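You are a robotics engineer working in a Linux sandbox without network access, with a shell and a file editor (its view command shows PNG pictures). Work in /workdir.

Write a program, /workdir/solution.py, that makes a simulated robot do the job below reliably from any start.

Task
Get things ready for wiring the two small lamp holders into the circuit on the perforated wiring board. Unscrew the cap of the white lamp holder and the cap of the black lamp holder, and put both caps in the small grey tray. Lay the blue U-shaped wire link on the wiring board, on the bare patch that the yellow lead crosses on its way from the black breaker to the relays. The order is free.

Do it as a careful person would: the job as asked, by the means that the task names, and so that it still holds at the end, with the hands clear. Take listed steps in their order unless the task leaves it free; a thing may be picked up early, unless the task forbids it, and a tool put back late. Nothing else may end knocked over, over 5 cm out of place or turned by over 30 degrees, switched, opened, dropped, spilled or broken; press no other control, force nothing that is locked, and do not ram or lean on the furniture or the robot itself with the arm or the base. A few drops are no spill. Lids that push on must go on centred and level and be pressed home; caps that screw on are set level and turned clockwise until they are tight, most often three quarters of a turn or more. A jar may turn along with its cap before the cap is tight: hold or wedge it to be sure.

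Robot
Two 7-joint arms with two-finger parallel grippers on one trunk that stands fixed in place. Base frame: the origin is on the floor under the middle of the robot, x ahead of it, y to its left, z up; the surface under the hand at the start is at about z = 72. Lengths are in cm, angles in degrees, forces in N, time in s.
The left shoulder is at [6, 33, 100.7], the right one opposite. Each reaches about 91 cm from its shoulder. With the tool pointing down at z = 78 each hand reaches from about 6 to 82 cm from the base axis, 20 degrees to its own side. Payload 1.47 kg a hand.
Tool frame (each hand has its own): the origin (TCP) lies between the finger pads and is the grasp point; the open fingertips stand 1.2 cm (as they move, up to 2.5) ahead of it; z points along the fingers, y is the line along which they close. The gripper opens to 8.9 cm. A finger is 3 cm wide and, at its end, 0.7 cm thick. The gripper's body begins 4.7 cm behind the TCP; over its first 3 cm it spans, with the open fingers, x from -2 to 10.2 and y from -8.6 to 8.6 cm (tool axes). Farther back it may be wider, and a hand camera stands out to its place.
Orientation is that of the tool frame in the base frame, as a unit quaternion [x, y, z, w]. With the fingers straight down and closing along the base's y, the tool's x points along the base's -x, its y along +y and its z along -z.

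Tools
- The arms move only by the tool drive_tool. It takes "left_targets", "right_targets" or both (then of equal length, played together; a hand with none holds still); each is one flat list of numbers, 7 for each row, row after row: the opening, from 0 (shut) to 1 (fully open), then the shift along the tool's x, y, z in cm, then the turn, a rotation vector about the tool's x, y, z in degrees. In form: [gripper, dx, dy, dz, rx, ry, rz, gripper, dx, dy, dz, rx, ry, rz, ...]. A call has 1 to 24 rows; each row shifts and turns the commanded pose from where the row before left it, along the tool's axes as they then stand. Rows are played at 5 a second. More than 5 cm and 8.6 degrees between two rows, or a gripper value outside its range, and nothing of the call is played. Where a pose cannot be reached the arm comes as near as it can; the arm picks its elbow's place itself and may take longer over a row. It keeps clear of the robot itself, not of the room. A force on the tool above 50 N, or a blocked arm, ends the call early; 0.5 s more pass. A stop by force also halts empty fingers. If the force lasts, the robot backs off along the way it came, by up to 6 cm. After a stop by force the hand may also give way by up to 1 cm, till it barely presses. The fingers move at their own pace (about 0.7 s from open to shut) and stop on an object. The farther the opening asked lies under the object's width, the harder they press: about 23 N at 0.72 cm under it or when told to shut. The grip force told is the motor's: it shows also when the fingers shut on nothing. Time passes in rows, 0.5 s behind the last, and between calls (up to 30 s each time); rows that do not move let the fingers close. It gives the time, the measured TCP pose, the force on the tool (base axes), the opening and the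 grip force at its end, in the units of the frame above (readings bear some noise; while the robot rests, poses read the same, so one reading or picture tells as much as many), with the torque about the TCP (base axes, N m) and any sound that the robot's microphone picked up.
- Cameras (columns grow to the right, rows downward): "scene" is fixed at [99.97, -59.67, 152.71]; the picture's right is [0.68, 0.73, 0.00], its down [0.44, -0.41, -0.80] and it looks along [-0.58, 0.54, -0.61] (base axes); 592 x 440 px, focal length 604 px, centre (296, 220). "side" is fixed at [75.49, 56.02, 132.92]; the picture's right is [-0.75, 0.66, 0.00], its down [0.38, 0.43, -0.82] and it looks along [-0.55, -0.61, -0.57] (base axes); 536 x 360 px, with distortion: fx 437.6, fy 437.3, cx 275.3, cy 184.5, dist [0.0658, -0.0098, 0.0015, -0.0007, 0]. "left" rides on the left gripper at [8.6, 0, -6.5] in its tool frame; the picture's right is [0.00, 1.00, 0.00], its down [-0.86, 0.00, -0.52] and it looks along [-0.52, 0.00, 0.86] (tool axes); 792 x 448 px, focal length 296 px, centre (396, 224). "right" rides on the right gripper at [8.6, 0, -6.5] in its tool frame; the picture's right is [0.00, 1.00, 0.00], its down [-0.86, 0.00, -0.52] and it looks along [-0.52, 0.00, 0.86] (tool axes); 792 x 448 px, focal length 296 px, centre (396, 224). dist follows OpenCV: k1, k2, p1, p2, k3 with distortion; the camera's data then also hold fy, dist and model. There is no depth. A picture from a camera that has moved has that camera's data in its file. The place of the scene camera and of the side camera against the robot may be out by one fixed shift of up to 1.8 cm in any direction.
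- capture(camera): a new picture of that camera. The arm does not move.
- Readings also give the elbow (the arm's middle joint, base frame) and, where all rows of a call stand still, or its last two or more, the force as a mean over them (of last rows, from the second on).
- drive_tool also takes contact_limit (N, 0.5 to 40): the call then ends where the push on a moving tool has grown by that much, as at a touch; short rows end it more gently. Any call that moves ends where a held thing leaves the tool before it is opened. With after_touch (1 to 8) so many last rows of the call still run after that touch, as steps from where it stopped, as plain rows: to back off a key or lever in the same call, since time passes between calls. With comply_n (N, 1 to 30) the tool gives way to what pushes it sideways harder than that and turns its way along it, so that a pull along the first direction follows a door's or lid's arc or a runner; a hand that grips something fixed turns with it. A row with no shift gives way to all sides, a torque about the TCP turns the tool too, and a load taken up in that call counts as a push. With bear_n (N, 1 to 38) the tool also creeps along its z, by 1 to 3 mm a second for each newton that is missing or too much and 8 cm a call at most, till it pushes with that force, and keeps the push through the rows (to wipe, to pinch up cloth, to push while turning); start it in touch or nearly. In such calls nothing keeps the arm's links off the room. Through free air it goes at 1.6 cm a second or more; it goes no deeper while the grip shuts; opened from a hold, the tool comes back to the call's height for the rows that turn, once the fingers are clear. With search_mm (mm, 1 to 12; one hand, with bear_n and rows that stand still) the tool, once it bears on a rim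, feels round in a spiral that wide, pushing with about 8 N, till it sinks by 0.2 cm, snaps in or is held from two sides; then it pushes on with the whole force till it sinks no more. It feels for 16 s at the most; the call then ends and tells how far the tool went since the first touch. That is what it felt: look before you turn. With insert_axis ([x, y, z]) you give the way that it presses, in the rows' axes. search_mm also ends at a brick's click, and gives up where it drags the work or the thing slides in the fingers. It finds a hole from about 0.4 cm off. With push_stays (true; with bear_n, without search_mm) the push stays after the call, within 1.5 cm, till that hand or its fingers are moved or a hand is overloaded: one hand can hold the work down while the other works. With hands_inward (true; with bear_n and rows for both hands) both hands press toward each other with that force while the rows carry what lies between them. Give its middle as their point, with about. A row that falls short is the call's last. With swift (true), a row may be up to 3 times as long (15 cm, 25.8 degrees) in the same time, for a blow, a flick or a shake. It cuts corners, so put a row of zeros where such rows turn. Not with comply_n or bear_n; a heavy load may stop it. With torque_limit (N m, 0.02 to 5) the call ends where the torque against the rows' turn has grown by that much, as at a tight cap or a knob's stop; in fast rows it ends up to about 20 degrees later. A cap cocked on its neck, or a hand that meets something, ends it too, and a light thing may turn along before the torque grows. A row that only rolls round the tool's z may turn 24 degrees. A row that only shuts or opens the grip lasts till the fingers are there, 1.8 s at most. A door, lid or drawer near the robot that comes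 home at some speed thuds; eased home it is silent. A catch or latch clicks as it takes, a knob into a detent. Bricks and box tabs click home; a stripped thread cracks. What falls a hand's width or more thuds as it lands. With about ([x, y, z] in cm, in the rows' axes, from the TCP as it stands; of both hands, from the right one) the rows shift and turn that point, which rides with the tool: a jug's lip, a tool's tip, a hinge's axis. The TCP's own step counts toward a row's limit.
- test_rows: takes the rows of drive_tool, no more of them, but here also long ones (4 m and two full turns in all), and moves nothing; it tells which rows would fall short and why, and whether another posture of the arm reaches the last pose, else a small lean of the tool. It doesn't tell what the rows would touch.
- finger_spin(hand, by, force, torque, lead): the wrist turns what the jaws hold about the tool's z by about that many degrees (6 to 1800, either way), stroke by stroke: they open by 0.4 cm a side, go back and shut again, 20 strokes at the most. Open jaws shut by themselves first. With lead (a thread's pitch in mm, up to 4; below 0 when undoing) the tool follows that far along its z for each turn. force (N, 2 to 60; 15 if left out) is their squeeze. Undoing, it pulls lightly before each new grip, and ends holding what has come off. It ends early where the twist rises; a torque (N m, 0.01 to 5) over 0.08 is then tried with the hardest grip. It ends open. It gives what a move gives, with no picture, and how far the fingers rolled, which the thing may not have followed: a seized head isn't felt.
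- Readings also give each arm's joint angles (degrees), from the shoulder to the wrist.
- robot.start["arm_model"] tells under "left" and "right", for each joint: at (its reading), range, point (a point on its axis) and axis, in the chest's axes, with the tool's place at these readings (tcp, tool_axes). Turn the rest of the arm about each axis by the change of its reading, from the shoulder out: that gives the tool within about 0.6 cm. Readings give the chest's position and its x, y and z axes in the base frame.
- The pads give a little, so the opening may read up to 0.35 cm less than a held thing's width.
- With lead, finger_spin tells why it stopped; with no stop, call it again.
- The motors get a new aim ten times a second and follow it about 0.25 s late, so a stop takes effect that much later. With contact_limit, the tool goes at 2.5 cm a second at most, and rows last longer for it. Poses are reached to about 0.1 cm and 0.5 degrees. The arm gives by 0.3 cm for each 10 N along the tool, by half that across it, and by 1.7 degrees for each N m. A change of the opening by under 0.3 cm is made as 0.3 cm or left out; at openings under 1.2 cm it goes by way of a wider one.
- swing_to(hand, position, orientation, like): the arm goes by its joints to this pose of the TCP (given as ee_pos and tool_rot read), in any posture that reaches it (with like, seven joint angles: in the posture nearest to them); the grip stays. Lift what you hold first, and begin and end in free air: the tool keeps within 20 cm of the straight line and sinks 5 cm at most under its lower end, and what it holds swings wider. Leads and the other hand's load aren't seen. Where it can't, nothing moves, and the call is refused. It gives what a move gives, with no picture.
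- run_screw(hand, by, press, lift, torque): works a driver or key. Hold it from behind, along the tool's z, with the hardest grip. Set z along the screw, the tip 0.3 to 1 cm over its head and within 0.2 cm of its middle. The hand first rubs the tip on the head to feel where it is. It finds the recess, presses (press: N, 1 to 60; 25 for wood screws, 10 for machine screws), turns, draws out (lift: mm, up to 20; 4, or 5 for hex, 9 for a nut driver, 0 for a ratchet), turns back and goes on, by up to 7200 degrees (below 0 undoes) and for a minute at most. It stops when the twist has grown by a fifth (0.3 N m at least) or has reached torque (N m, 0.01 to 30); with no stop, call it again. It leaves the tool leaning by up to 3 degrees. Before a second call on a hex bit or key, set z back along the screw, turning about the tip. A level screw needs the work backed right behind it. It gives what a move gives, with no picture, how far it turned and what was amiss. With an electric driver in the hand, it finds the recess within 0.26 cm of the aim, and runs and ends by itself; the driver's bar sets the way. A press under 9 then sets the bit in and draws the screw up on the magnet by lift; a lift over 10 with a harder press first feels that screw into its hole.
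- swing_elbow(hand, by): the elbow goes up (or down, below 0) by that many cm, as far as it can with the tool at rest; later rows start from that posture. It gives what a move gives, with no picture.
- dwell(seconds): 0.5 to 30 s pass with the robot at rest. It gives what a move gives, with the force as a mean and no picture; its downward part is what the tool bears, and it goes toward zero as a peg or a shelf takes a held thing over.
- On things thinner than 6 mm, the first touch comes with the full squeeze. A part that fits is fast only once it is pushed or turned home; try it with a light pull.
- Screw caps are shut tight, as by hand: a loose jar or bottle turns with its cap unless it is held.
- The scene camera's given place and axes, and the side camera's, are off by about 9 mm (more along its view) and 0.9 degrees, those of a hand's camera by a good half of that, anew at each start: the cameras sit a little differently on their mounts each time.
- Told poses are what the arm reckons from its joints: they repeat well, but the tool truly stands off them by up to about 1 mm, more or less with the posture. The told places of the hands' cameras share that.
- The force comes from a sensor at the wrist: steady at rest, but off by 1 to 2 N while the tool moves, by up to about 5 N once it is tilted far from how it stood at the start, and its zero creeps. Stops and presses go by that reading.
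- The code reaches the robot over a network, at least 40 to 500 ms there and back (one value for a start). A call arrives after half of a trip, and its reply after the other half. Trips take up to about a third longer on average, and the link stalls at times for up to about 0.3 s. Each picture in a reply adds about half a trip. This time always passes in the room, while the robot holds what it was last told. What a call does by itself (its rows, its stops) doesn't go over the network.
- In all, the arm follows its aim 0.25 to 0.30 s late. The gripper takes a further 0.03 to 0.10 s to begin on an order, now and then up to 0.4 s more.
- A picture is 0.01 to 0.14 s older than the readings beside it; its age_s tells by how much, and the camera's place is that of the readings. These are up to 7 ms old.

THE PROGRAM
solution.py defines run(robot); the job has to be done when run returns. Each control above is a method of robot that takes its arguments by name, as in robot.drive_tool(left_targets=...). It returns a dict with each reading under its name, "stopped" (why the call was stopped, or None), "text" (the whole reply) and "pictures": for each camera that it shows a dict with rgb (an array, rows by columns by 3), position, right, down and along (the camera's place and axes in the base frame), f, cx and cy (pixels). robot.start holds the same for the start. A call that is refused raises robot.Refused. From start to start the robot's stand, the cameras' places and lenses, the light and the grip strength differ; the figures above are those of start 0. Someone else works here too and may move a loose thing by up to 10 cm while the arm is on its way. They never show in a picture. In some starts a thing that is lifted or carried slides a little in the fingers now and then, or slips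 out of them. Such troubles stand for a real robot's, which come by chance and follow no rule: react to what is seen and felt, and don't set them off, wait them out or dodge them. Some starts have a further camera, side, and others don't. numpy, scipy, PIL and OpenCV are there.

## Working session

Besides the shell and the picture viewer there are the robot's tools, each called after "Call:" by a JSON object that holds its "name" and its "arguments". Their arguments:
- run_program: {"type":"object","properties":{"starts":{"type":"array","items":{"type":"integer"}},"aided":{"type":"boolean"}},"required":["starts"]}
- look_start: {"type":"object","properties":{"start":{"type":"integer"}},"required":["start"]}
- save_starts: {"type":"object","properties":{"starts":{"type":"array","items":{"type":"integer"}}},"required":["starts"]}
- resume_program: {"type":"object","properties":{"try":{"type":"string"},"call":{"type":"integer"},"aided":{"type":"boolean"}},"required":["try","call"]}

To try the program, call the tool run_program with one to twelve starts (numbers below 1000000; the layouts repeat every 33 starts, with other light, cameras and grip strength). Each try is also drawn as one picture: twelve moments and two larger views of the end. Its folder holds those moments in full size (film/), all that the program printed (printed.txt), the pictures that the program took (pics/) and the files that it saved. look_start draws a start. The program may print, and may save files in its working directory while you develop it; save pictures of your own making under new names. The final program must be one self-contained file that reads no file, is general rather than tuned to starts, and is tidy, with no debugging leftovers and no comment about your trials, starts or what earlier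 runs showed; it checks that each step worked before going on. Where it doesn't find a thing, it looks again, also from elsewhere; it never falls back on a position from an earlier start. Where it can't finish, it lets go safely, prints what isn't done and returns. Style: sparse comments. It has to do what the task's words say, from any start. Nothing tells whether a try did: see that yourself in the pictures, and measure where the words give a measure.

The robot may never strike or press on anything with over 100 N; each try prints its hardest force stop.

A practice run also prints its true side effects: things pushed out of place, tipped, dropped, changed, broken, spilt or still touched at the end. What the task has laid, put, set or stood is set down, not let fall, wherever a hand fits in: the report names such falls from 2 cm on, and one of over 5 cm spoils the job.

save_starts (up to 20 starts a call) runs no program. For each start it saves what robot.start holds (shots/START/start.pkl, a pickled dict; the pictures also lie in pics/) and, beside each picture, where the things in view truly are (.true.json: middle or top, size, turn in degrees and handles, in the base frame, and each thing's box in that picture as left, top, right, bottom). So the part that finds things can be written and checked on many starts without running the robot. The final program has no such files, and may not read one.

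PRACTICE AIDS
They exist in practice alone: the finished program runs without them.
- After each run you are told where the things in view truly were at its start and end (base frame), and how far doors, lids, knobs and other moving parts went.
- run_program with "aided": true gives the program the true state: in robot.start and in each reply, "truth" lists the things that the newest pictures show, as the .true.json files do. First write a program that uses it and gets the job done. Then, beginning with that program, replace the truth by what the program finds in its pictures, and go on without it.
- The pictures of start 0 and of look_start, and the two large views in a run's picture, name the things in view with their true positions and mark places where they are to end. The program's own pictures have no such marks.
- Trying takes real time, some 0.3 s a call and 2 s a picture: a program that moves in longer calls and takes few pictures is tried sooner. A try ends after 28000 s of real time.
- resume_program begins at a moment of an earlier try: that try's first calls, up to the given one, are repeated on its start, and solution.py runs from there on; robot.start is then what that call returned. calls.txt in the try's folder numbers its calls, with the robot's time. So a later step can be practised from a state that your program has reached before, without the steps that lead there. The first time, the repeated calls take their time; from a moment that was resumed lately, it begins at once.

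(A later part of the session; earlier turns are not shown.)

View /workdir/viz/ends.png

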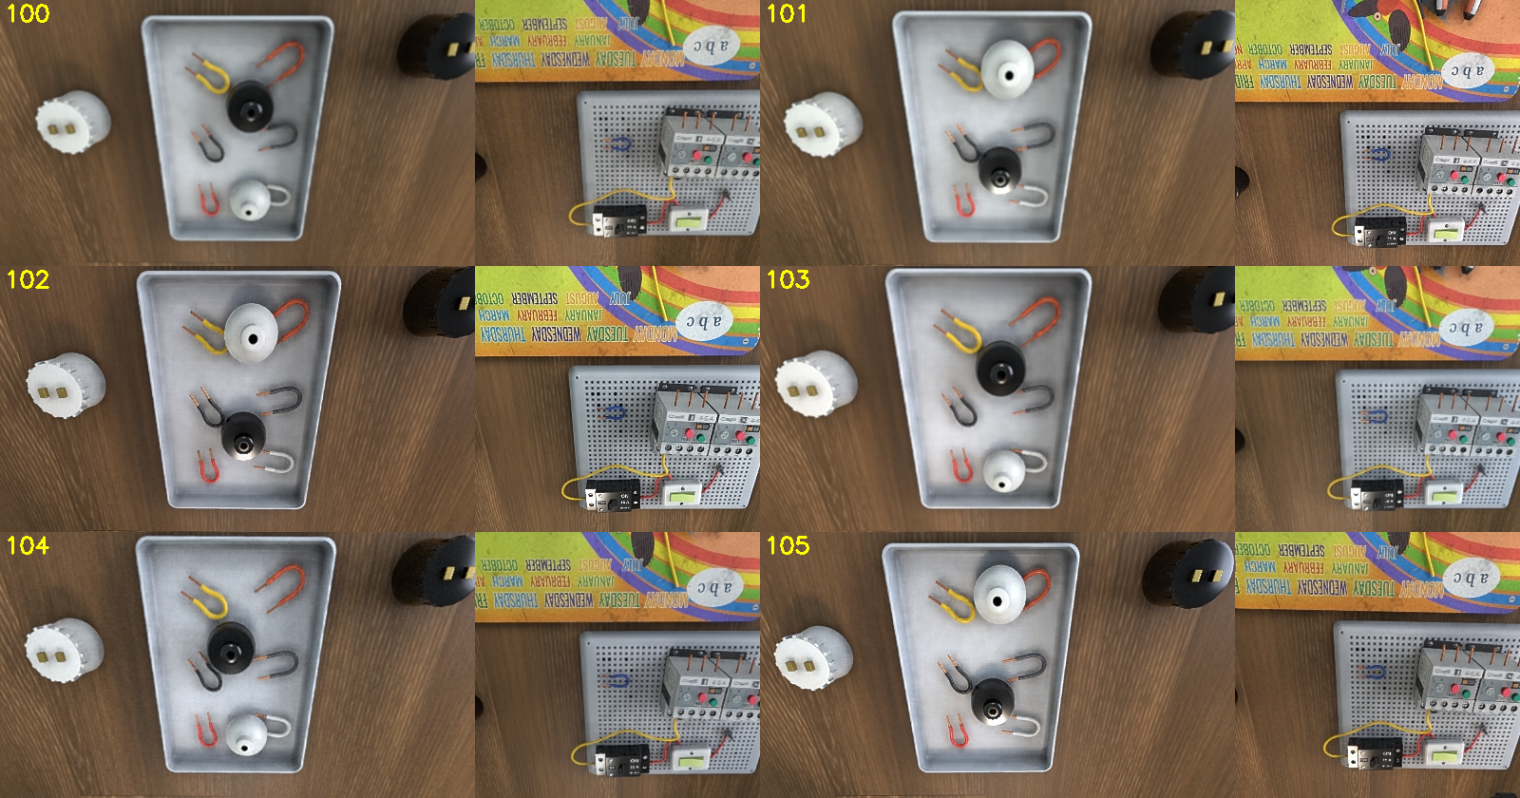

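Call:
{"name": "run_program", "arguments": {"starts": [2417,8830,15551,40962,77003,123456,250019,398764,512345,687201,845678,999331]}}

```text
start 2417: the program ran to its end; ended at 432 s after 296 calls; force stops 0; side effects: none; picture: runs/027_start2417/film.png
truly, at the start (base frame, cm): blue wire link middle [32.3, 3.0, 72.1], turned 0.0 degrees; free corner of the practice board top [46.5, -20.0, 73.6], turned -90.0 degrees; white lamp holder middle [40.0, 25.0, 73.7], turned -90.0 degrees; black lamp holder middle [45.0, 0.0, 73.7], turned -90.0 degrees; first relay dial cover middle [49.3, -25.3, 81.4], turned to -0.0 degrees (shut 0.0, open 110.0); first relay current dial middle [49.5, -25.4, 81.1], turned to 0.0 degrees (shut 0.0, open 126.0); first relay test button middle [49.5, -26.7, 81.4], slid to -0.0 (shut 0.0, open 0.2); first relay reset button middle [48.9, -27.9, 81.2], slid to -0.0 (shut 0.0, open 0.2); feed lead relay end middle [47.0, -25.0, 79.6], turned -3.0 degrees; second relay dial cover middle [49.1, -30.0, 81.4], turned to -0.0 degrees (shut 0.0, open 110.0); second relay current dial middle [49.2, -30.1, 81.1], turned to 63.0 degrees (shut 0.0, open 126.0); second relay test button middle [49.3, -31.4, 81.4], slid to -0.0 (shut 0.0, open 0.2); yellow feed lead middle [42.0, -18.7, 77.0]; second relay reset button middle [48.6, -32.6, 81.2], slid to -0.0 (shut 0.0, open 0.2); breaker lever middle [38.1, -19.4, 76.9], turned to -22.0 degrees (shut -22.0, open 22.0); white holder cap middle [40.0, 25.0, 76.8], turned -90.0 degrees
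truly, at the end (base frame, cm): blue wire link middle [48.7, -19.2, 73.7], turned 90.0 degrees; free corner of the practice board top [46.5, -20.0, 73.6], turned -90.0 degrees; white lamp holder middle [40.0, 25.2, 73.7], turned -88.0 degrees; black lamp holder middle [45.1, 0.3, 73.7], turned -86.0 degrees; second relay reset button middle [48.6, -32.6, 81.2], slid to -0.0 (shut 0.0, open 0.2); second relay test button middle [49.3, -31.4, 81.4], slid to -0.0 (shut 0.0, open 0.2); second relay dial cover middle [49.1, -30.0, 81.4], turned to -0.0 degrees (shut 0.0, open 110.0); green rocker switch middle [38.1, -28.7, 75.4], turned to -8.0 degrees (shut -8.0, open 8.0); first relay reset button middle [48.9, -27.9, 81.2], slid to -0.0 (shut 0.0, open 0.2); first relay test button middle [49.5, -26.7, 81.4], slid to -0.0 (shut 0.0, open 0.2); first relay dial cover middle [49.3, -25.3, 81.4], turned to -0.0 degrees (shut 0.0, open 110.0); first relay current dial middle [49.5, -25.4, 81.1], turned to 0.0 degrees (shut 0.0, open 126.0); red switch lead middle [39.3, -25.9, 74.2]; red switch lead end middle [37.4, -23.4, 74.5], turned 91.0 degrees; breaker lever middle [38.1, -19.4, 76.9], turned to -22.0 degrees (shut -22.0, open 22.0); wiring practice board middle [44.0, -27.0, 76.6], turned -90.0 degrees
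truly, parts that move: first relay dial cover turns from 0 (shut) to 110 (open) degrees: -0 at the start, -0 to -0 on the way, -0 at the end; first relay current dial turns from 0 (shut) to 126 (open) degrees: 0 at the start, 0 to 0 on the way, 0 at the end; first relay test button slides from 0 (shut) to 2 (open) mm: -0 at the start, -0 to -0 on the way, -0 at the end; first relay reset button slides from 0 (shut) to 2 (open) mm: -0 at the start, -0 to -0 on the way, -0 at the end; second relay dial cover turns from 0 (shut) to 110 (open) degrees: -0 at the start, -0 to -0 on the way, -0 at the end; second relay current dial turns from 0 (shut) to 126 (open) degrees: 63 at the start, 63 to 63 on the way, 63 at the end; second relay test button slides from 0 (shut) to 2 (open) mm: -0 at the start, -0 to -0 on the way, -0 at the end; second relay reset button slides from 0 (shut) to 2 (open) mm: -0 at the start, -0 to -0 on the way, -0 at the end
Done.

start 8830: the program ran to its end; ended at 583 s after 352 calls; force stops 0; side effects: orange link was pushed out of place; picture: runs/027_start8830/film.png
truly, at the start (base frame, cm): blue wire link middle [32.3, 3.0, 72.1], turned 0.0 degrees; free corner of the practice board top [46.5, -20.0, 73.6], turned -90.0 degrees; white lamp holder middle [40.0, 25.0, 73.7], turned -90.0 degrees; black lamp holder middle [45.0, 0.0, 73.7], turned -90.0 degrees; first relay dial cover middle [49.3, -25.3, 81.4], turned to -0.0 degrees (shut 0.0, open 110.0); first relay current dial middle [49.5, -25.3, 81.1], turned to 0.0 degrees (shut 0.0, open 126.0); yellow feed lead middle [42.0, -18.6, 77.0]; first relay test button middle [49.5, -26.7, 81.4], slid to -0.0 (shut 0.0, open 0.2); feed lead relay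 end middle [47.0, -25.0, 79.6], turned -3.0 degrees; first relay reset button middle [48.9, -27.9, 81.2], slid to -0.0 (shut 0.0, open 0.2); breaker lever middle [38.1, -19.4, 76.9], turned to -22.0 degrees (shut -22.0, open 22.0); breaker rear line screw middle [38.8, -16.8, 75.1], turned to 0.0 degrees (shut 0.0, open 540.0); second relay dial cover middle [49.1, -30.0, 81.4], turned to -0.0 degrees (shut 0.0, open 110.0); breaker front line screw middle [37.2, -16.8, 75.1], turned to 0.0 degrees (shut 0.0, open 540.0); second relay current dial middle [49.2, -30.1, 81.1], turned to 63.0 degrees (shut 0.0, open 126.0); black holder cap middle [45.0, 0.0, 76.8], turned -90.0 degrees
truly, at the end (base frame, cm): blue wire link middle [48.8, -19.2, 73.7], turned 82.0 degrees; free corner of the practice board top [46.5, -20.0, 73.6], turned -90.0 degrees; white lamp holder middle [40.1, 25.0, 73.7], turned -88.0 degrees; black lamp holder middle [44.9, 0.2, 73.7], turned -85.0 degrees; second relay test button middle [49.3, -31.4, 81.4], slid to -0.0 (shut 0.0, open 0.2); second relay dial cover middle [49.1, -30.0, 81.4], turned to -0.0 degrees (shut 0.0, open 110.0); green rocker switch middle [38.1, -28.7, 75.4], turned to -8.0 degrees (shut -8.0, open 8.0); first relay reset button middle [48.9, -27.9, 81.2], slid to -0.0 (shut 0.0, open 0.2); first relay test button middle [49.5, -26.7, 81.4], slid to -0.0 (shut 0.0, open 0.2); first relay dial cover middle [49.3, -25.3, 81.4], turned to -0.0 degrees (shut 0.0, open 110.0); red switch lead middle [39.3, -25.9, 74.2]; red switch lead end middle [37.4, -23.4, 74.5], turned 91.0 degrees; breaker lever middle [38.1, -19.4, 76.9], turned to -22.0 degrees (shut -22.0, open 22.0); wiring practice board middle [44.0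, -27.0, 76.6], turned -90.0 degrees; yellow feed lead middle [42.0, -18.6, 77.0]; white charging cable middle [50.1, 34.9, 74.9]
truly, parts that move: first relay dial cover turns from 0 (shut) to 110 (open) degrees: -0 at the start, -0 to -0 on the way, -0 at the end; first relay current dial turns from 0 (shut) to 126 (open) degrees: 0 at the start, 0 to 0 on the way, 0 at the end; first relay test button slides from 0 (shut) to 2 (open) mm: -0 at the start, -0 to -0 on the way, -0 at the end; first relay reset button slides from 0 (shut) to 2 (open) mm: -0 at the start, -0 to -0 on the way, -0 at the end; breaker lever turns from -22 (shut) to 22 (open) degrees: -22 at the start, -22 to -22 on the way, -22 at the end; breaker rear line screw turns from 0 (shut) to 540 (open) degrees: 0 at the start, 0 to 0 on the way, 0 at the end; second relay dial cover turns from 0 (shut) to 110 (open) degrees: -0 at the start, -0 to -0 on the way, -0 at the end; breaker front line screw turns from 0 (shut) to 540 (open) degrees: 0 at the start, 0 to 0 on the way, 0 at the end
Setback: stopped in row 2 (right hand): the held thing left the tool; the commanded pose is now the measured one
Setback: stopped in row 5 (right hand): the held thing left the tool; the commanded pose is now the measured one
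Setback: stopped in row 9 (left hand): the held thing left the tool; the commanded pose is now the measured one
Done.

start 15551: the program ran to its end; ended at 490 s after 306 calls; force stops 0; side effects: none; picture: runs/027_start15551/film.png
truly, at the start (base frame, cm): blue wire link middle [32.3, 3.0, 72.1], turned 0.0 degrees; free corner of the practice board top [46.5, -20.0, 73.6], turned -90.0 degrees; white lamp holder middle [40.0, 25.0, 73.7], turned -90.0 degrees; black lamp holder middle [45.0, 0.0, 73.7], turned -90.0 degrees; first relay dial cover middle [49.3, -25.3, 81.4], turned to -0.0 degrees (shut 0.0, open 110.0); first relay current dial middle [49.5, -25.4, 81.1], turned to 0.0 degrees (shut 0.0, open 126.0); first relay test button middle [49.5, -26.7, 81.4], slid to -0.0 (shut 0.0, open 0.2); feed lead relay end middle [47.0, -25.0, 79.6], turned -3.0 degrees; first relay reset button middle [48.9, -27.9, 81.2], slid to -0.0 (shut 0.0, open 0.2); second relay dial cover middle [49.1, -30.0, 81.4], turned to -0.0 degrees (shut 0.0, open 110.0); yellow feed lead middle [42.0, -18.7, 77.0]; second relay current dial middle [49.2, -30.1, 81.1], turned to 63.0 degrees (shut 0.0, open 126.0); second relay test button middle [49.3, -31.4, 81.4], slid to -0.0 (shut 0.0, open 0.2); breaker lever middle [38.1, -19.4, 76.9], turned to -22.0 degrees (shut -22.0, open 22.0); white holder cap middle [40.0, 25.0, 76.8], turned -90.0 degrees; second relay reset button middle [48.6, -32.6, 81.2], slid to -0.0 (shut 0.0, open 0.2)
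truly, at the end (base frame, cm): blue wire link middle [49.1, -19.3, 73.7], turned 90.0 degrees; free corner of the practice board top [46.5, -20.0, 73.6], turned -90.0 degrees; white lamp holder middle [40.1, 25.0, 73.7], turned -86.0 degrees; black lamp holder middle [44.8, 0.0, 73.7], turned -85.0 degrees; second relay reset button middle [48.6, -32.6, 81.2], slid to -0.0 (shut 0.0, open 0.2); second relay test button middle [49.3, -31.4, 81.4], slid to -0.0 (shut 0.0, open 0.2); second relay dial cover middle [49.1, -30.0, 81.4], turned to -0.0 degrees (shut 0.0, open 110.0); green rocker switch middle [38.1, -28.7, 75.4], turned to -8.0 degrees (shut -8.0, open 8.0); second relay current dial middle [49.2, -30.1, 81.1], turned to 63.0 degrees (shut 0.0, open 126.0); first relay reset button middle [48.9, -27.9, 81.2], slid to -0.0 (shut 0.0, open 0.2); first relay test button middle [49.5, -26.7, 81.4], slid to -0.0 (shut 0.0, open 0.2); first relay dial cover middle [49.3, -25.3, 81.4], turned to -0.0 degrees (shut 0.0, open 110.0); first relay current dial middle [49.5, -25.4, 81.1], turned to 0.0 degrees (shut 0.0, open 126.0); red switch lead middle [39.3, -25.9, 74.2]; red switch lead end middle [37.4, -23.4, 74.5], turned 91.0 degrees; breaker lever middle [38.1, -19.4, 76.9], turned to -22.0 degrees (shut -22.0, open 22.0)
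truly, parts that move: first relay dial cover turns from 0 (shut) to 110 (open) degrees: -0 at the start, -0 to -0 on the way, -0 at the end; first relay current dial turns from 0 (shut) to 126 (open) degrees: 0 at the start, 0 to 0 on the way, 0 at the end; first relay test button slides from 0 (shut) to 2 (open) mm: -0 at the start, -0 to -0 on the way, -0 at the end; first relay reset button slides from 0 (shut) to 2 (open) mm: -0 at the start, -0 to -0 on the way, -0 at the end; second relay dial cover turns from 0 (shut) to 110 (open) degrees: -0 at the start, -0 to -0 on the way, -0 at the end; second relay current dial turns from 0 (shut) to 126 (open) degrees: 63 at the start, 63 to 63 on the way, 63 at the end; second relay test button slides from 0 (shut) to 2 (open) mm: -0 at the start, -0 to -0 on the way, -0 at the end; breaker lever turns from -22 (shut) to 22 (open) degrees: -22 at the start, -22 to -22 on the way, -22 at the end
Done.

start 40962: the program ran to its end; ended at 438 s after 304 calls; force stops 0; side effects: none; picture: runs/027_start40962/film.png
truly, at the start (base frame, cm): blue wire link middle [32.3, 8.0, 72.1], turned 0.0 degrees; free corner of the practice board top [46.5, -15.0, 73.6], turned -90.0 degrees; white lamp holder middle [40.0, 30.0, 73.7], turned -90.0 degrees; black lamp holder middle [45.0, 5.0, 73.7], turned -90.0 degrees; first relay dial cover middle [49.3, -20.3, 81.4], turned to -0.0 degrees (shut 0.0, open 110.0); first relay current dial middle [49.5, -20.3, 81.1], turned to 0.0 degrees (shut 0.0, open 126.0); first relay test button middle [49.5, -21.7, 81.4], slid to -0.0 (shut 0.0, open 0.2); feed lead relay end middle [47.0, -20.0, 79.6], turned -3.0 degrees; yellow feed lead middle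 [42.0, -13.6, 77.0]; first relay reset button middle [48.9, -22.9, 81.2], slid to -0.0 (shut 0.0, open 0.2); breaker lever middle [38.1, -14.4, 76.9], turned to -22.0 degrees (shut -22.0, open 22.0); second relay dial cover middle [49.1, -25.0, 81.4], turned to -0.0 degrees (shut 0.0, open 110.0); second relay current dial middle [49.2, -25.1, 81.1], turned to 63.0 degrees (shut 0.0, open 126.0); breaker rear line screw middle [38.8, -11.8, 75.1], turned to 0.0 degrees (shut 0.0, open 540.0); second relay test button middle [49.3, -26.4, 81.4], slid to -0.0 (shut 0.0, open 0.2); breaker front line screw middle [37.2, -11.8, 75.1], turned to 0.0 degrees (shut 0.0, open 540.0)
truly, at the end (base frame, cm): blue wire link middle [49.0, -14.3, 73.7], turned 90.0 degrees; free corner of the practice board top [46.5, -15.0, 73.6], turned -90.0 degrees; white lamp holder middle [40.1, 30.0, 73.7], turned -88.0 degrees; black lamp holder middle [45.0, 4.9, 73.7], turned -84.0 degrees; second relay reset button middle [48.7, -27.6, 81.2], slid to -0.0 (shut 0.0, open 0.2); second relay test button middle [49.3, -26.4, 81.4], slid to -0.0 (shut 0.0, open 0.2); second relay dial cover middle [49.1, -25.0, 81.4], turned to -0.0 degrees (shut 0.0, open 110.0); second relay current dial middle [49.2, -25.1, 81.1], turned to 63.0 degrees (shut 0.0, open 126.0); green rocker switch middle [38.1, -23.7, 75.4], turned to -8.0 degrees (shut -8.0, open 8.0); first relay reset button middle [48.9, -22.9, 81.2], slid to -0.0 (shut 0.0, open 0.2); first relay test button middle [49.5, -21.7, 81.4], slid to -0.0 (shut 0.0, open 0.2); first relay dial cover middle [49.3, -20.3, 81.4], turned to -0.0 degrees (shut 0.0, open 110.0); first relay current dial middle [49.5, -20.3, 81.1], turned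 to 0.0 degrees (shut 0.0, open 126.0); white charging cable middle [50.1, 39.9, 74.9]; red switch lead middle [39.3, -20.9, 74.2]; red switch lead end middle [37.4, -18.4, 74.5], turned 91.0 degrees
truly, parts that move: first relay dial cover turns from 0 (shut) to 110 (open) degrees: -0 at the start, -0 to -0 on the way, -0 at the end; first relay current dial turns from 0 (shut) to 126 (open) degrees: 0 at the start, 0 to 0 on the way, 0 at the end; first relay test button slides from 0 (shut) to 2 (open) mm: -0 at the start, -0 to -0 on the way, -0 at the end; first relay reset button slides from 0 (shut) to 2 (open) mm: -0 at the start, -0 to -0 on the way, -0 at the end; breaker lever turns from -22 (shut) to 22 (open) degrees: -22 at the start, -22 to -22 on the way, -22 at the end; second relay dial cover turns from 0 (shut) to 110 (open) degrees: -0 at the start, -0 to -0 on the way, -0 at the end; second relay current dial turns from 0 (shut) to 126 (open) degrees: 63 at the start, 63 to 63 on the way, 63 at the end; breaker rear line screw turns from 0 (shut) to 540 (open) degrees: 0 at the start, 0 to 0 on the way, 0 at the end
Done.

start 77003: the program ran to its end; ended at 475 s after 303 calls; force stops 0; side effects: none; picture: runs/027_start77003/film.png
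truly, at the start (base frame, cm): blue wire link middle [32.3, 3.0, 72.1], turned 0.0 degrees; free corner of the practice board top [46.5, -20.0, 73.6], turned -90.0 degrees; white lamp holder middle [40.0, 25.0, 73.7], turned -90.0 degrees; black lamp holder middle [45.0, 0.0, 73.7], turned -90.0 degrees; first relay dial cover middle [49.3, -25.3, 81.4], turned to -0.0 degrees (shut 0.0, open 110.0); first relay current dial middle [49.5, -25.4, 81.1], turned to 0.0 degrees (shut 0.0, open 126.0); first relay test button middle [49.5, -26.7, 81.4], slid to -0.0 (shut 0.0, open 0.2); feed lead relay end middle [47.0, -25.0, 79.6], turned -3.0 degrees; first relay reset button middle [48.9, -27.9, 81.2], slid to -0.0 (shut 0.0, open 0.2); white holder cap middle [40.0, 25.0, 76.8], turned -90.0 degrees; second relay dial cover middle [49.1, -30.0, 81.4], turned to -0.0 degrees (shut 0.0, open 110.0); second relay current dial middle [49.2, -30.1, 81.1], turned to 63.0 degrees (shut 0.0, open 126.0); yellow feed lead middle [42.0, -18.7, 77.0]; second relay test button middle [49.3, -31.4, 81.4], slid to -0.0 (shut 0.0, open 0.2); breaker lever middle [38.1, -19.4, 76.9], turned to -22.0 degrees (shut -22.0, open 22.0); second relay reset button middle [48.6, -32.6, 81.2], slid to -0.0 (shut 0.0, open 0.2)
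truly, at the end (base frame, cm): blue wire link middle [48.2, -19.1, 73.7], turned 90.0 degrees; free corner of the practice board top [46.5, -20.0, 73.6], turned -90.0 degrees; white lamp holder middle [39.9, 25.0, 73.7], turned -88.0 degrees; black lamp holder middle [45.1, -0.1, 73.7], turned -88.0 degrees; second relay reset button middle [48.6, -32.6, 81.2], slid to -0.0 (shut 0.0, open 0.2); second relay test button middle [49.3, -31.4, 81.4], slid to -0.0 (shut 0.0, open 0.2); second relay dial cover middle [49.1, -30.0, 81.4], turned to -0.0 degrees (shut 0.0, open 110.0); green rocker switch middle [38.1, -28.7, 75.4], turned to -8.0 degrees (shut -8.0, open 8.0); first relay test button middle [49.5, -26.7, 81.4], slid to -0.0 (shut 0.0, open 0.2); first relay dial cover middle [49.3, -25.3, 81.4], turned to -0.0 degrees (shut 0.0, open 110.0); red switch lead middle [39.3, -25.9, 74.2]; red switch lead end middle [37.4, -23.4, 74.5], turned 91.0 degrees; breaker lever middle [38.1, -19.4, 76.9], turned to -22.0 degrees (shut -22.0, open 22.0); wiring practice board middle [44.0, -27.0, 76.6], turned -90.0 degrees; white charging cable middle [50.1, 34.9, 74.9]; yellow feed lead middle [42.0, -18.7, 77.0]
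truly, parts that move: first relay dial cover turns from 0 (shut) to 110 (open) degrees: -0 at the start, -0 to -0 on the way, -0 at the end; first relay current dial turns from 0 (shut) to 126 (open) degrees: 0 at the start, 0 to 0 on the way, 0 at the end; first relay test button slides from 0 (shut) to 2 (open) mm: -0 at the start, -0 to -0 on the way, -0 at the end; first relay reset button slides from 0 (shut) to 2 (open) mm: -0 at the start, -0 to -0 on the way, -0 at the end; second relay dial cover turns from 0 (shut) to 110 (open) degrees: -0 at the start, -0 to -0 on the way, -0 at the end; second relay current dial turns from 0 (shut) to 126 (open) degrees: 63 at the start, 63 to 63 on the way, 63 at the end; second relay test button slides from 0 (shut) to 2 (open) mm: -0 at the start, -0 to -0 on the way, -0 at the end; breaker lever turns from -22 (shut) to 22 (open) degrees: -22 at the start, -22 to -22 on the way, -22 at the end
Done.

start 123456: the program ran to its end; ended at 466 s after 300 calls; force stops 0; side effects: none; picture: runs/027_start123456/film.png
truly, at the start (base frame, cm): blue wire link middle [32.3, 8.0, 72.1], turned 0.0 degrees; free corner of the practice board top [46.5, -15.0, 73.6], turned -90.0 degrees; white lamp holder middle [40.0, 30.0, 73.7], turned -90.0 degrees; black lamp holder middle [45.0, 5.0, 73.7], turned -90.0 degrees; first relay dial cover middle [49.3, -20.3, 81.4], turned to -0.0 degrees (shut 0.0, open 110.0); first relay current dial middle [49.5, -20.4, 81.1], turned to 0.0 degrees (shut 0.0, open 126.0); yellow feed lead middle [42.0, -13.7, 77.0]; first relay test button middle [49.5, -21.7, 81.4], slid to -0.0 (shut 0.0, open 0.2); feed lead relay end middle [47.0, -20.0, 79.6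], turned -3.0 degrees; first relay reset button middle [48.9, -22.9, 81.2], slid to -0.0 (shut 0.0, open 0.2); breaker lever middle [38.1, -14.4, 76.9], turned to -22.0 degrees (shut -22.0, open 22.0); black holder cap middle [45.0, 5.0, 76.8], turned -90.0 degrees; breaker rear line screw middle [38.8, -11.8, 75.1], turned to 0.0 degrees (shut 0.0, open 540.0); second relay dial cover middle [49.1, -25.0, 81.4], turned to -0.0 degrees (shut 0.0, open 110.0); second relay current dial middle [49.2, -25.1, 81.1], turned to 63.0 degrees (shut 0.0, open 126.0); breaker front line screw middle [37.2, -11.8, 75.1], turned to 0.0 degrees (shut 0.0, open 540.0)
truly, at the end (base frame, cm): blue wire link middle [48.6, -14.2, 73.7], turned 88.0 degrees; free corner of the practice board top [46.5, -15.0, 73.6], turned -90.0 degrees; white lamp holder middle [39.9, 30.0, 73.7], turned -87.0 degrees; black lamp holder middle [44.8, 5.1, 73.7], turned -89.0 degrees; green rocker switch middle [38.1, -23.7, 75.4], turned to -8.0 degrees (shut -8.0, open 8.0); first relay dial cover middle [49.3, -20.3, 81.4], turned to -0.0 degrees (shut 0.0, open 110.0); white charging cable middle [50.1, 39.9, 74.9]; red switch lead middle [39.3, -20.9, 74.2]; red switch lead end middle [37.4, -18.4, 74.5], turned 91.0 degrees; narrow red wire link middle [32.9, 20.5, 72.5], turned 10.0 degrees; breaker lever middle [38.1, -14.4, 76.9], turned to -22.0 degrees (shut -22.0, open 22.0); wiring practice board middle [44.0, -22.0, 76.6], turned -90.0 degrees; narrow black wire link middle [38.0, 20.2, 72.5], turned 33.0 degrees; black holder cap middle [36.0, 17.2, 73.7], turned 143.0 degrees; grey link tray middle [38.0, 18.0, 73.1], turned 0.0 degrees; yellow feed lead middle [42.0, -13.7, 77.0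]
truly, parts that move: first relay dial cover turns from 0 (shut) to 110 (open) degrees: -0 at the start, -0 to -0 on the way, -0 at the end; first relay current dial turns from 0 (shut) to 126 (open) degrees: 0 at the start, 0 to 0 on the way, 0 at the end; first relay test button slides from 0 (shut) to 2 (open) mm: -0 at the start, -0 to -0 on the way, -0 at the end; first relay reset button slides from 0 (shut) to 2 (open) mm: -0 at the start, -0 to -0 on the way, -0 at the end; breaker lever turns from -22 (shut) to 22 (open) degrees: -22 at the start, -22 to -22 on the way, -22 at the end; breaker rear line screw turns from 0 (shut) to 540 (open) degrees: 0 at the start, 0 to 0 on the way, 0 at the end; second relay dial cover turns from 0 (shut) to 110 (open) degrees: -0 at the start, -0 to -0 on the way, -0 at the end; second relay current dial turns from 0 (shut) to 126 (open) degrees: 63 at the start, 63 to 63 on the way, 63 at the end
Done.

start 250019: the program ran to its end; ended at 503 s after 318 calls; force stops 0; side effects: none; picture: runs/027_start250019/film.png
truly, at the start (base frame, cm): blue wire link middle [32.3, 3.0, 72.1], turned 0.0 degrees; free corner of the practice board top [46.5, -20.0, 73.6], turned -90.0 degrees; white lamp holder middle [40.0, 25.0, 73.7], turned -90.0 degrees; black lamp holder middle [45.0, 0.0, 73.7], turned -90.0 degrees; white holder cap middle [40.0, 25.0, 76.8], turned -90.0 degrees; first relay dial cover middle [49.3, -25.3, 81.4], turned to -0.0 degrees (shut 0.0, open 110.0); first relay current dial middle [49.5, -25.4, 81.1], turned to 0.0 degrees (shut 0.0, open 126.0); first relay test button middle [49.5, -26.7, 81.4], slid to -0.0 (shut 0.0, open 0.2); first relay reset button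 middle [48.9, -27.9, 81.2], slid to -0.0 (shut 0.0, open 0.2); feed lead relay end middle [47.0, -25.0, 79.6], turned -3.0 degrees; second relay dial cover middle [49.1, -30.0, 81.4], turned to -0.0 degrees (shut 0.0, open 110.0); second relay current dial middle [49.2, -30.1, 81.1], turned to 63.0 degrees (shut 0.0, open 126.0); narrow yellow wire link middle [43.1, 15.0, 72.5], turned 56.0 degrees; second relay test button middle [49.3, -31.4, 81.4], slid to -0.0 (shut 0.0, open 0.2); narrow black wire link middle [38.0, 15.2, 72.5], turned 33.0 degrees; yellow feed lead middle [42.0, -18.7, 77.0]
truly, at the end (base frame, cm): blue wire link middle [48.3, -19.1, 73.7], turned 89.0 degrees; free corner of the practice board top [46.5, -20.0, 73.6], turned -90.0 degrees; white lamp holder middle [39.9, 25.0, 73.7], turned -89.0 degrees; black lamp holder middle [44.9, 0.1, 73.7], turned -83.0 degrees; second relay reset button middle [48.6, -32.6, 81.2], slid to -0.0 (shut 0.0, open 0.2); second relay test button middle [49.3, -31.4, 81.4], slid to -0.0 (shut 0.0, open 0.2); second relay dial cover middle [49.1, -30.0, 81.4], turned to -0.0 degrees (shut 0.0, open 110.0); green rocker switch middle [38.1, -28.7, 75.4], turned to -8.0 degrees (shut -8.0, open 8.0); second relay current dial middle [49.2, -30.1, 81.1], turned to 63.0 degrees (shut 0.0, open 126.0); first relay reset button middle [48.9, -27.9, 81.2], slid to -0.0 (shut 0.0, open 0.2); first relay test button middle [49.5, -26.7, 81.4], slid to -0.0 (shut 0.0, open 0.2); first relay dial cover middle [49.3, -25.3, 81.4], turned to -0.0 degrees (shut 0.0, open 110.0); first relay current dial middle [49.5, -25.4, 81.1], turned to 0.0 degrees (shut 0.0, open 126.0); red switch lead middle [39.3, -25.9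, 74.2]; red switch lead end middle [37.4, -23.4, 74.5], turned 91.0 degrees; breaker lever middle [38.1, -19.4, 76.9], turned to -22.0 degrees (shut -22.0, open 22.0)
truly, parts that move: first relay dial cover turns from 0 (shut) to 110 (open) degrees: -0 at the start, -0 to -0 on the way, -0 at the end; first relay current dial turns from 0 (shut) to 126 (open) degrees: 0 at the start, 0 to 0 on the way, 0 at the end; first relay test button slides from 0 (shut) to 2 (open) mm: -0 at the start, -0 to -0 on the way, -0 at the end; first relay reset button slides from 0 (shut) to 2 (open) mm: -0 at the start, -0 to -0 on the way, -0 at the end; second relay dial cover turns from 0 (shut) to 110 (open) degrees: -0 at the start, -0 to -0 on the way, -0 at the end; second relay current dial turns from 0 (shut) to 126 (open) degrees: 63 at the start, 63 to 63 on the way, 63 at the end; second relay test button slides from 0 (shut) to 2 (open) mm: -0 at the start, -0 to -0 on the way, -0 at the end; second relay reset button slides from 0 (shut) to 2 (open) mm: -0 at the start, -0 to -0 on the way, -0 at the end
Done.

start 398764: the program ran to its end; ended at 478 s after 313 calls; force stops 0; side effects: none; picture: runs/027_start398764/film.png
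truly, at the start (base frame, cm): blue wire link middle [32.3, 3.0, 72.1], turned 0.0 degrees; free corner of the practice board top [46.5, -20.0, 73.6], turned -90.0 degrees; white lamp holder middle [40.0, 25.0, 73.7], turned -90.0 degrees; black lamp holder middle [45.0, 0.0, 73.7], turned -90.0 degrees; first relay dial cover middle [49.3, -25.3, 81.4], turned to -0.0 degrees (shut 0.0, open 110.0); first relay current dial middle [49.5, -25.4, 81.1], turned to 0.0 degrees (shut 0.0, open 126.0); first relay test button middle [49.5, -26.7, 81.4], slid to -0.0 (shut 0.0, open 0.2); first relay reset button middle [48.9, -27.9, 81.2], slid to -0.0 (shut 0.0, open 0.2); feed lead relay end middle [47.0, -25.0, 79.6], turned -3.0 degrees; second relay dial cover middle [49.1, -30.0, 81.4], turned to -0.0 degrees (shut 0.0, open 110.0); second relay current dial middle [49.2, -30.1, 81.1], turned to 63.0 degrees (shut 0.0, open 126.0); second relay test button middle [49.3, -31.4, 81.4], slid to -0.0 (shut 0.0, open 0.2); second relay reset button middle [48.6, -32.6, 81.2], slid to -0.0 (shut 0.0, open 0.2); yellow feed lead middle [42.0, -18.7, 77.0]; first relay first lower screw middle [45.9, -24.9, 76.2], turned to 0.0 degrees (shut 0.0, open 540.0); first relay second lower screw middle [45.8, -26.5, 76.2], turned to 0.0 degrees (shut 0.0, open 540.0)
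truly, at the end (base frame, cm): blue wire link middle [48.7, -19.4, 73.7], turned 89.0 degrees; free corner of the practice board top [46.5, -20.0, 73.6], turned -90.0 degrees; white lamp holder middle [40.0, 25.0, 73.7], turned -88.0 degrees; black lamp holder middle [45.0, 0.3, 73.7], turned -84.0 degrees; second relay reset button middle [48.6, -32.6, 81.2], slid to -0.0 (shut 0.0, open 0.2); second relay test button middle [49.3, -31.4, 81.4], slid to -0.0 (shut 0.0, open 0.2); second relay dial cover middle [49.1, -30.0, 81.4], turned to -0.0 degrees (shut 0.0, open 110.0); green rocker switch middle [38.1, -28.7, 75.4], turned to -8.0 degrees (shut -8.0, open 8.0); second relay current dial middle [49.2, -30.1, 81.1], turned to 63.0 degrees (shut 0.0, open 126.0); first relay reset button middle [48.9, -27.9, 81.2], slid to -0.0 (shut 0.0, open 0.2); first relay test button middle [49.5, -26.7, 81.4], slid to -0.0 (shut 0.0, open 0.2); feed lead relay end middle [47.0, -25.0, 79.6], turned -3.0 degrees; first relay dial cover middle [49.3, -25.3, 81.4], turned to -0.0 degrees (shut 0.0, open 110.0); first relay current dial middle [49.5, -25.4, 81.1], turned to 0.0 degrees (shut 0.0, open 126.0); red switch lead middle [39.3, -25.9, 74.2]; red switch lead end middle [37.4, -23.4, 74.5], turned 91.0 degrees
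truly, parts that move: first relay dial cover turns from 0 (shut) to 110 (open) degrees: -0 at the start, -0 to -0 on the way, -0 at the end; first relay current dial turns from 0 (shut) to 126 (open) degrees: 0 at the start, 0 to 0 on the way, 0 at the end; first relay test button slides from 0 (shut) to 2 (open) mm: -0 at the start, -0 to -0 on the way, -0 at the end; first relay reset button slides from 0 (shut) to 2 (open) mm: -0 at the start, -0 to -0 on the way, -0 at the end; second relay dial cover turns from 0 (shut) to 110 (open) degrees: -0 at the start, -0 to -0 on the way, -0 at the end; second relay current dial turns from 0 (shut) to 126 (open) degrees: 63 at the start, 63 to 63 on the way, 63 at the end; second relay test button slides from 0 (shut) to 2 (open) mm: -0 at the start, -0 to -0 on the way, -0 at the end; second relay reset button slides from 0 (shut) to 2 (open) mm: -0 at the start, -0 to -0 on the way, -0 at the end
Done.

start 512345: the program ran to its end; ended at 527 s after 295 calls; force stops 0; side effects: none; picture: runs/027_start512345/film.png
truly, at the start (base frame, cm): blue wire link middle [32.3, 3.0, 72.1], turned 0.0 degrees; free corner of the practice board top [46.5, -20.0, 73.6], turned -90.0 degrees; white lamp holder middle [40.0, 25.0, 73.7], turned -90.0 degrees; black lamp holder middle [45.0, 0.0, 73.7], turned -90.0 degrees; first relay dial cover middle [49.3, -25.3, 81.4], turned to -0.0 degrees (shut 0.0, open 110.0); first relay current dial middle [49.5, -25.4, 81.1], turned to 0.0 degrees (shut 0.0, open 126.0); first relay test button middle [49.5, -26.7, 81.4], slid to -0.0 (shut 0.0, open 0.2); feed lead relay end middle [47.0, -25.0, 79.6], turned -3.0 degrees; first relay reset button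 middle [48.9, -27.9, 81.2], slid to -0.0 (shut 0.0, open 0.2); second relay dial cover middle [49.1, -30.0, 81.4], turned to -0.0 degrees (shut 0.0, open 110.0); second relay current dial middle [49.2, -30.1, 81.1], turned to 63.0 degrees (shut 0.0, open 126.0); yellow feed lead middle [42.0, -18.7, 77.0]; second relay test button middle [49.3, -31.4, 81.4], slid to -0.0 (shut 0.0, open 0.2); breaker lever middle [38.1, -19.4, 76.9], turned to -22.0 degrees (shut -22.0, open 22.0); second relay reset button middle [48.6, -32.6, 81.2], slid to -0.0 (shut 0.0, open 0.2); breaker front line screw middle [37.2, -16.8, 75.1], turned to 0.0 degrees (shut 0.0, open 540.0)
truly, at the end (base frame, cm): blue wire link middle [48.4, -19.4, 73.7], turned 93.0 degrees; free corner of the practice board top [46.5, -20.0, 73.6], turned -90.0 degrees; white lamp holder middle [40.0, 25.0, 73.7], turned -89.0 degrees; black lamp holder middle [45.0, 0.2, 73.7], turned -83.0 degrees; second relay reset button middle [48.6, -32.6, 81.2], slid to -0.0 (shut 0.0, open 0.2); second relay test button middle [49.3, -31.4, 81.4], slid to -0.0 (shut 0.0, open 0.2); second relay dial cover middle [49.1, -30.0, 81.4], turned to -0.0 degrees (shut 0.0, open 110.0); second relay current dial middle [49.2, -30.1, 81.1], turned to 63.0 degrees (shut 0.0, open 126.0); green rocker switch middle [38.1, -28.7, 75.4], turned to -8.0 degrees (shut -8.0, open 8.0); first relay reset button middle [48.9, -27.9, 81.2], slid to -0.0 (shut 0.0, open 0.2); first relay test button middle [49.5, -26.7, 81.4], slid to -0.0 (shut 0.0, open 0.2); first relay dial cover middle [49.3, -25.3, 81.4], turned to -0.0 degrees (shut 0.0, open 110.0); first relay current dial middle [49.5, -25.4, 81.1], turned to 0.0 degrees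 (shut 0.0, open 126.0); red switch lead middle [39.3, -25.9, 74.2]; red switch lead end middle [37.4, -23.4, 74.5], turned 91.0 degrees; breaker lever middle [38.1, -19.4, 76.9], turned to -22.0 degrees (shut -22.0, open 22.0)
truly, parts that move: first relay dial cover turns from 0 (shut) to 110 (open) degrees: -0 at the start, -0 to -0 on the way, -0 at the end; first relay current dial turns from 0 (shut) to 126 (open) degrees: 0 at the start, 0 to 0 on the way, 0 at the end; first relay test button slides from 0 (shut) to 2 (open) mm: -0 at the start, -0 to -0 on the way, -0 at the end; first relay reset button slides from 0 (shut) to 2 (open) mm: -0 at the start, -0 to -0 on the way, -0 at the end; second relay dial cover turns from 0 (shut) to 110 (open) degrees: -0 at the start, -0 to -0 on the way, -0 at the end; second relay current dial turns from 0 (shut) to 126 (open) degrees: 63 at the start, 63 to 63 on the way, 63 at the end; second relay test button slides from 0 (shut) to 2 (open) mm: -0 at the start, -0 to -0 on the way, -0 at the end; breaker lever turns from -22 (shut) to 22 (open) degrees: -22 at the start, -22 to -22 on the way, -22 at the end
Done.

start 687201: the program ran to its end; ended at 458 s after 332 calls; force stops 0; side effects: none; picture: runs/027_start687201/film.png
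truly, at the start (base frame, cm): blue wire link middle [32.3, 8.0, 72.1], turned 0.0 degrees; free corner of the practice board top [46.5, -15.0, 73.6], turned -90.0 degrees; white lamp holder middle [40.0, 30.0, 73.7], turned -90.0 degrees; black lamp holder middle [45.0, 5.0, 73.7], turned -90.0 degrees; white holder cap middle [40.0, 30.0, 76.8], turned -90.0 degrees; white charging cable middle [50.1, 39.9, 74.9]; narrow yellow wire link middle [43.1, 20.0, 72.5], turned 56.0 degrees; charging cable plug middle [50.8, 21.1, 72.3], turned -78.0 degrees; narrow black wire link middle [38.0, 20.2, 72.5], turned 33.0 degrees; grey link tray middle [38.0, 18.0, 73.1], turned 0.0 degrees; wide orange wire link middle [43.9, 14.9, 72.5], turned 125.0 degrees; narrow red wire link middle [32.9, 20.5, 72.5], turned 10.0 degrees; first relay dial cover middle [49.3, -20.3, 81.4], turned to -0.0 degrees (shut 0.0, open 110.0); first relay test button middle [49.5, -21.7, 81.4], slid to -0.0 (shut 0.0, open 0.2); wide grey wire link middle [38.6, 14.8, 72.5], turned 102.0 degrees; first relay reset button middle [48.9, -22.9, 81.2], slid to -0.0 (shut 0.0, open 0.2)
truly, at the end (base frame, cm): blue wire link middle [46.7, -13.2, 73.7], turned -175.0 degrees; free corner of the practice board top [46.9, -15.0, 73.6], turned -91.0 degrees; white lamp holder middle [39.9, 30.1, 73.7], turned -88.0 degrees; black lamp holder middle [45.0, 5.0, 73.7], turned -85.0 degrees; second relay reset button middle [48.8, -27.6, 81.2], slid to -0.0 (shut 0.0, open 0.2); second relay test button middle [49.5, -26.4, 81.4], slid to -0.0 (shut 0.0, open 0.2); second relay dial cover middle [49.3, -25.0, 81.4], turned to -0.0 degrees (shut 0.0, open 110.0); second relay current dial middle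 [49.4, -25.1, 81.1], turned to 63.0 degrees (shut 0.0, open 126.0); green rocker switch middle [38.3, -23.6, 75.4], turned to -8.0 degrees (shut -8.0, open 8.0); first relay reset button middle [49.1, -22.9, 81.2], slid to -0.0 (shut 0.0, open 0.2); first relay test button middle [49.8, -21.7, 81.4], slid to -0.0 (shut 0.0, open 0.2); first relay dial cover middle [49.6, -20.3, 81.4], turned to -0.0 degrees (shut 0.0, open 110.0); white charging cable middle [50.1, 39.9, 74.9]; red switch lead middle [39.6, -20.7, 74.2]; narrow red wire link middle [32.9, 20.4, 72.5], turned 10.0 degrees; red switch lead end middle [37.7, -18.3, 74.5], turned 91.0 degrees
truly, parts that move: first relay dial cover turns from 0 (shut) to 110 (open) degrees: -0 at the start, -0 to -0 on the way, -0 at the end; first relay test button slides from 0 (shut) to 2 (open) mm: -0 at the start, -0 to -0 on the way, -0 at the end; first relay reset button slides from 0 (shut) to 2 (open) mm: -0 at the start, -0 to -0 on the way, -0 at the end; second relay reset button slides from 0 (shut) to 2 (open) mm: -0 at the start, -0 to -0 on the way, -0 at the end; second relay test button slides from 0 (shut) to 2 (open) mm: -0 at the start, -0 to -0 on the way, -0 at the end; second relay dial cover turns from 0 (shut) to 110 (open) degrees: -0 at the start, -0 to -0 on the way, -0 at the end; second relay current dial turns from 0 (shut) to 126 (open) degrees: 63 at the start, 63 to 63 on the way, 63 at the end; green rocker switch turns from -8 (shut) to 8 (open) degrees: -8 at the start, -8 to -8 on the way, -8 at the end
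Setback: stopped in row 5 (right hand): the held thing left the tool; the commanded pose is now the measured one
Setback: stopped in row 2 (right hand): the held thing left the tool; the commanded pose is now the measured one
Done.

start 845678: the program ran to its end; ended at 498 s after 316 calls; force stops 0; side effects: none; picture: runs/027_start845678/film.png
truly, at the start (base frame, cm): blue wire link middle [32.3, 3.0, 72.1], turned 0.0 degrees; free corner of the practice board top [46.5, -20.0, 73.6], turned -90.0 degrees; white lamp holder middle [40.0, 25.0, 73.7], turned -90.0 degrees; black lamp holder middle [45.0, 0.0, 73.7], turned -90.0 degrees; first relay dial cover middle [49.3, -25.3, 81.4], turned to -0.0 degrees (shut 0.0, open 110.0); first relay test button middle [49.5, -26.7, 81.4], slid to -0.0 (shut 0.0, open 0.2); first relay current dial middle [49.5, -25.4, 81.1], turned to 0.0 degrees (shut 0.0, open 126.0); first relay reset button middle [48.9, -27.9, 81.2], slid to -0.0 (shut 0.0, open 0.2); second relay dial cover middle [49.1, -30.0, 81.4], turned to -0.0 degrees (shut 0.0, open 110.0); first relay first upper screw middle [47.8, -25.0, 80.3], turned to 0.0 degrees (shut 0.0, open 540.0); second relay current dial middle [49.2, -30.1, 81.1], turned to 63.0 degrees (shut 0.0, open 126.0); first relay second upper screw middle [47.8, -26.1, 80.3], turned to 540.0 degrees (shut 0.0, open 540.0); second relay test button middle [49.3, -31.4, 81.4], slid to -0.0 (shut 0.0, open 0.2); first relay third upper screw middle [47.7, -27.1, 80.3], turned to 540.0 degrees (shut 0.0, open 540.0); first relay fourth upper screw middle [47.7, -28.2, 80.3], turned to 0.0 degrees (shut 0.0, open 540.0); feed lead relay end middle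 [47.0, -25.0, 79.6], turned -3.0 degrees
truly, at the end (base frame, cm): blue wire link middle [48.4, -18.9, 73.7], turned 89.0 degrees; free corner of the practice board top [46.5, -20.0, 73.6], turned -90.0 degrees; white lamp holder middle [40.0, 24.9, 73.7], turned -87.0 degrees; black lamp holder middle [45.1, 0.0, 73.7], turned -87.0 degrees; second relay reset button middle [48.6, -32.6, 81.2], slid to -0.0 (shut 0.0, open 0.2); second relay test button middle [49.3, -31.4, 81.4], slid to -0.0 (shut 0.0, open 0.2); second relay dial cover middle [49.1, -30.0, 81.4], turned to -0.0 degrees (shut 0.0, open 110.0); second relay current dial middle [49.2, -30.1, 81.1], turned to 63.0 degrees (shut 0.0, open 126.0); green rocker switch middle [38.1, -28.7, 75.4], turned to -8.0 degrees (shut -8.0, open 8.0); first relay reset button middle [48.9, -27.9, 81.2], slid to -0.0 (shut 0.0, open 0.2); first relay test button middle [49.5, -26.7, 81.4], slid to -0.0 (shut 0.0, open 0.2); feed lead relay end middle [47.0, -25.0, 79.6], turned -3.0 degrees; first relay dial cover middle [49.3, -25.3, 81.4], turned to -0.0 degrees (shut 0.0, open 110.0); first relay current dial middle [49.5, -25.4, 81.1], turned to 0.0 degrees (shut 0.0, open 126.0); red switch lead middle [39.3, -25.9, 74.2]; red switch lead end middle [37.4, -23.4, 74.5], turned 91.0 degrees
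truly, parts that move: first relay dial cover turns from 0 (shut) to 110 (open) degrees: -0 at the start, -0 to -0 on the way, -0 at the end; first relay test button slides from 0 (shut) to 2 (open) mm: -0 at the start, -0 to -0 on the way, -0 at the end; first relay current dial turns from 0 (shut) to 126 (open) degrees: 0 at the start, 0 to 0 on the way, 0 at the end; first relay reset button slides from 0 (shut) to 2 (open) mm: -0 at the start, -0 to -0 on the way, -0 at the end; second relay dial cover turns from 0 (shut) to 110 (open) degrees: -0 at the start, -0 to -0 on the way, -0 at the end; first relay first upper screw turns from 0 (shut) to 540 (open) degrees: 0 at the start, 0 to 0 on the way, 0 at the end; second relay current dial turns from 0 (shut) to 126 (open) degrees: 63 at the start, 63 to 63 on the way, 63 at the end; first relay second upper screw turns from 0 (shut) to 540 (open) degrees: 540 at the start, 540 to 540 on the way, 540 at the end
Done.

start 999331: the program ran to its end; ended at 525 s after 309 calls; force stops 0; side effects: none; picture: runs/027_start999331/film.png
truly, at the start (base frame, cm): blue wire link middle [32.3, 3.0, 72.1], turned 0.0 degrees; free corner of the practice board top [46.5, -20.0, 73.6], turned -90.0 degrees; white lamp holder middle [40.0, 25.0, 73.7], turned -90.0 degrees; black lamp holder middle [45.0, 0.0, 73.7], turned -90.0 degrees; first relay dial cover middle [49.3, -25.3, 81.4], turned to -0.0 degrees (shut 0.0, open 110.0); first relay current dial middle [49.5, -25.3, 81.1], turned to 0.0 degrees (shut 0.0, open 126.0); first relay test button middle [49.5, -26.7, 81.4], slid to -0.0 (shut 0.0, open 0.2); feed lead relay end middle [47.0, -25.0, 79.6], turned -3.0 degrees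; yellow feed lead middle [42.0, -18.6, 77.0]; first relay reset button middle [48.9, -27.9, 81.2], slid to -0.0 (shut 0.0, open 0.2); white charging cable middle [50.1, 34.9, 74.9]; breaker lever middle [38.1, -19.4, 76.9], turned to -22.0 degrees (shut -22.0, open 22.0); second relay dial cover middle [49.1, -30.0, 81.4], turned to -0.0 degrees (shut 0.0, open 110.0); white charger middle [54.0, 46.9, 77.1], turned -77.0 degrees; second relay current dial middle [49.2, -30.1, 81.1], turned to 63.0 degrees (shut 0.0, open 126.0); black holder cap middle [45.0, 0.0, 76.8], turned -90.0 degrees
truly, at the end (base frame, cm): blue wire link middle [48.6, -19.4, 73.7], turned 86.0 degrees; free corner of the practice board top [46.5, -20.0, 73.6], turned -90.0 degrees; white lamp holder middle [40.0, 25.2, 73.7], turned -88.0 degrees; black lamp holder middle [45.0, 0.2, 73.7], turned -88.0 degrees; second relay reset button middle [48.7, -32.6, 81.2], slid to -0.0 (shut 0.0, open 0.2); second relay test button middle [49.3, -31.4, 81.4], slid to -0.0 (shut 0.0, open 0.2); second relay dial cover middle [49.1, -30.0, 81.4], turned to -0.0 degrees (shut 0.0, open 110.0); green rocker switch middle [38.1, -28.7, 75.4], turned to -8.0 degrees (shut -8.0, open 8.0); first relay reset button middle [48.9, -27.9, 81.2], slid to -0.0 (shut 0.0, open 0.2); first relay test button middle [49.5, -26.7, 81.4], slid to -0.0 (shut 0.0, open 0.2); first relay dial cover middle [49.3, -25.3, 81.4], turned to -0.0 degrees (shut 0.0, open 110.0); red switch lead middle [39.3, -25.9, 74.2]; red switch lead end middle [37.4, -23.4, 74.5], turned 91.0 degrees; breaker lever middle [38.1, -19.4, 76.9], turned to -22.0 degrees (shut -22.0, open 22.0); wiring practice board middle [44.0, -27.0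, 76.6], turned -90.0 degrees; white charging cable middle [50.1, 34.9, 74.9]
truly, parts that move: first relay dial cover turns from 0 (shut) to 110 (open) degrees: -0 at the start, -0 to -0 on the way, -0 at the end; first relay current dial turns from 0 (shut) to 126 (open) degrees: 0 at the start, 0 to 0 on the way, 0 at the end; first relay test button slides from 0 (shut) to 2 (open) mm: -0 at the start, -0 to -0 on the way, -0 at the end; first relay reset button slides from 0 (shut) to 2 (open) mm: -0 at the start, -0 to -0 on the way, -0 at the end; breaker lever turns from -22 (shut) to 22 (open) degrees: -22 at the start, -22 to -22 on the way, -22 at the end; second relay dial cover turns from 0 (shut) to 110 (open) degrees: -0 at the start, -0 to -0 on the way, -0 at the end; second relay current dial turns from 0 (shut) to 126 (open) degrees: 63 at the start, 63 to 63 on the way, 63 at the end; second relay reset button slides from 0 (shut) to 2 (open) mm: -0 at the start, -0 to -0 on the way, -0 at the end
Done.
```

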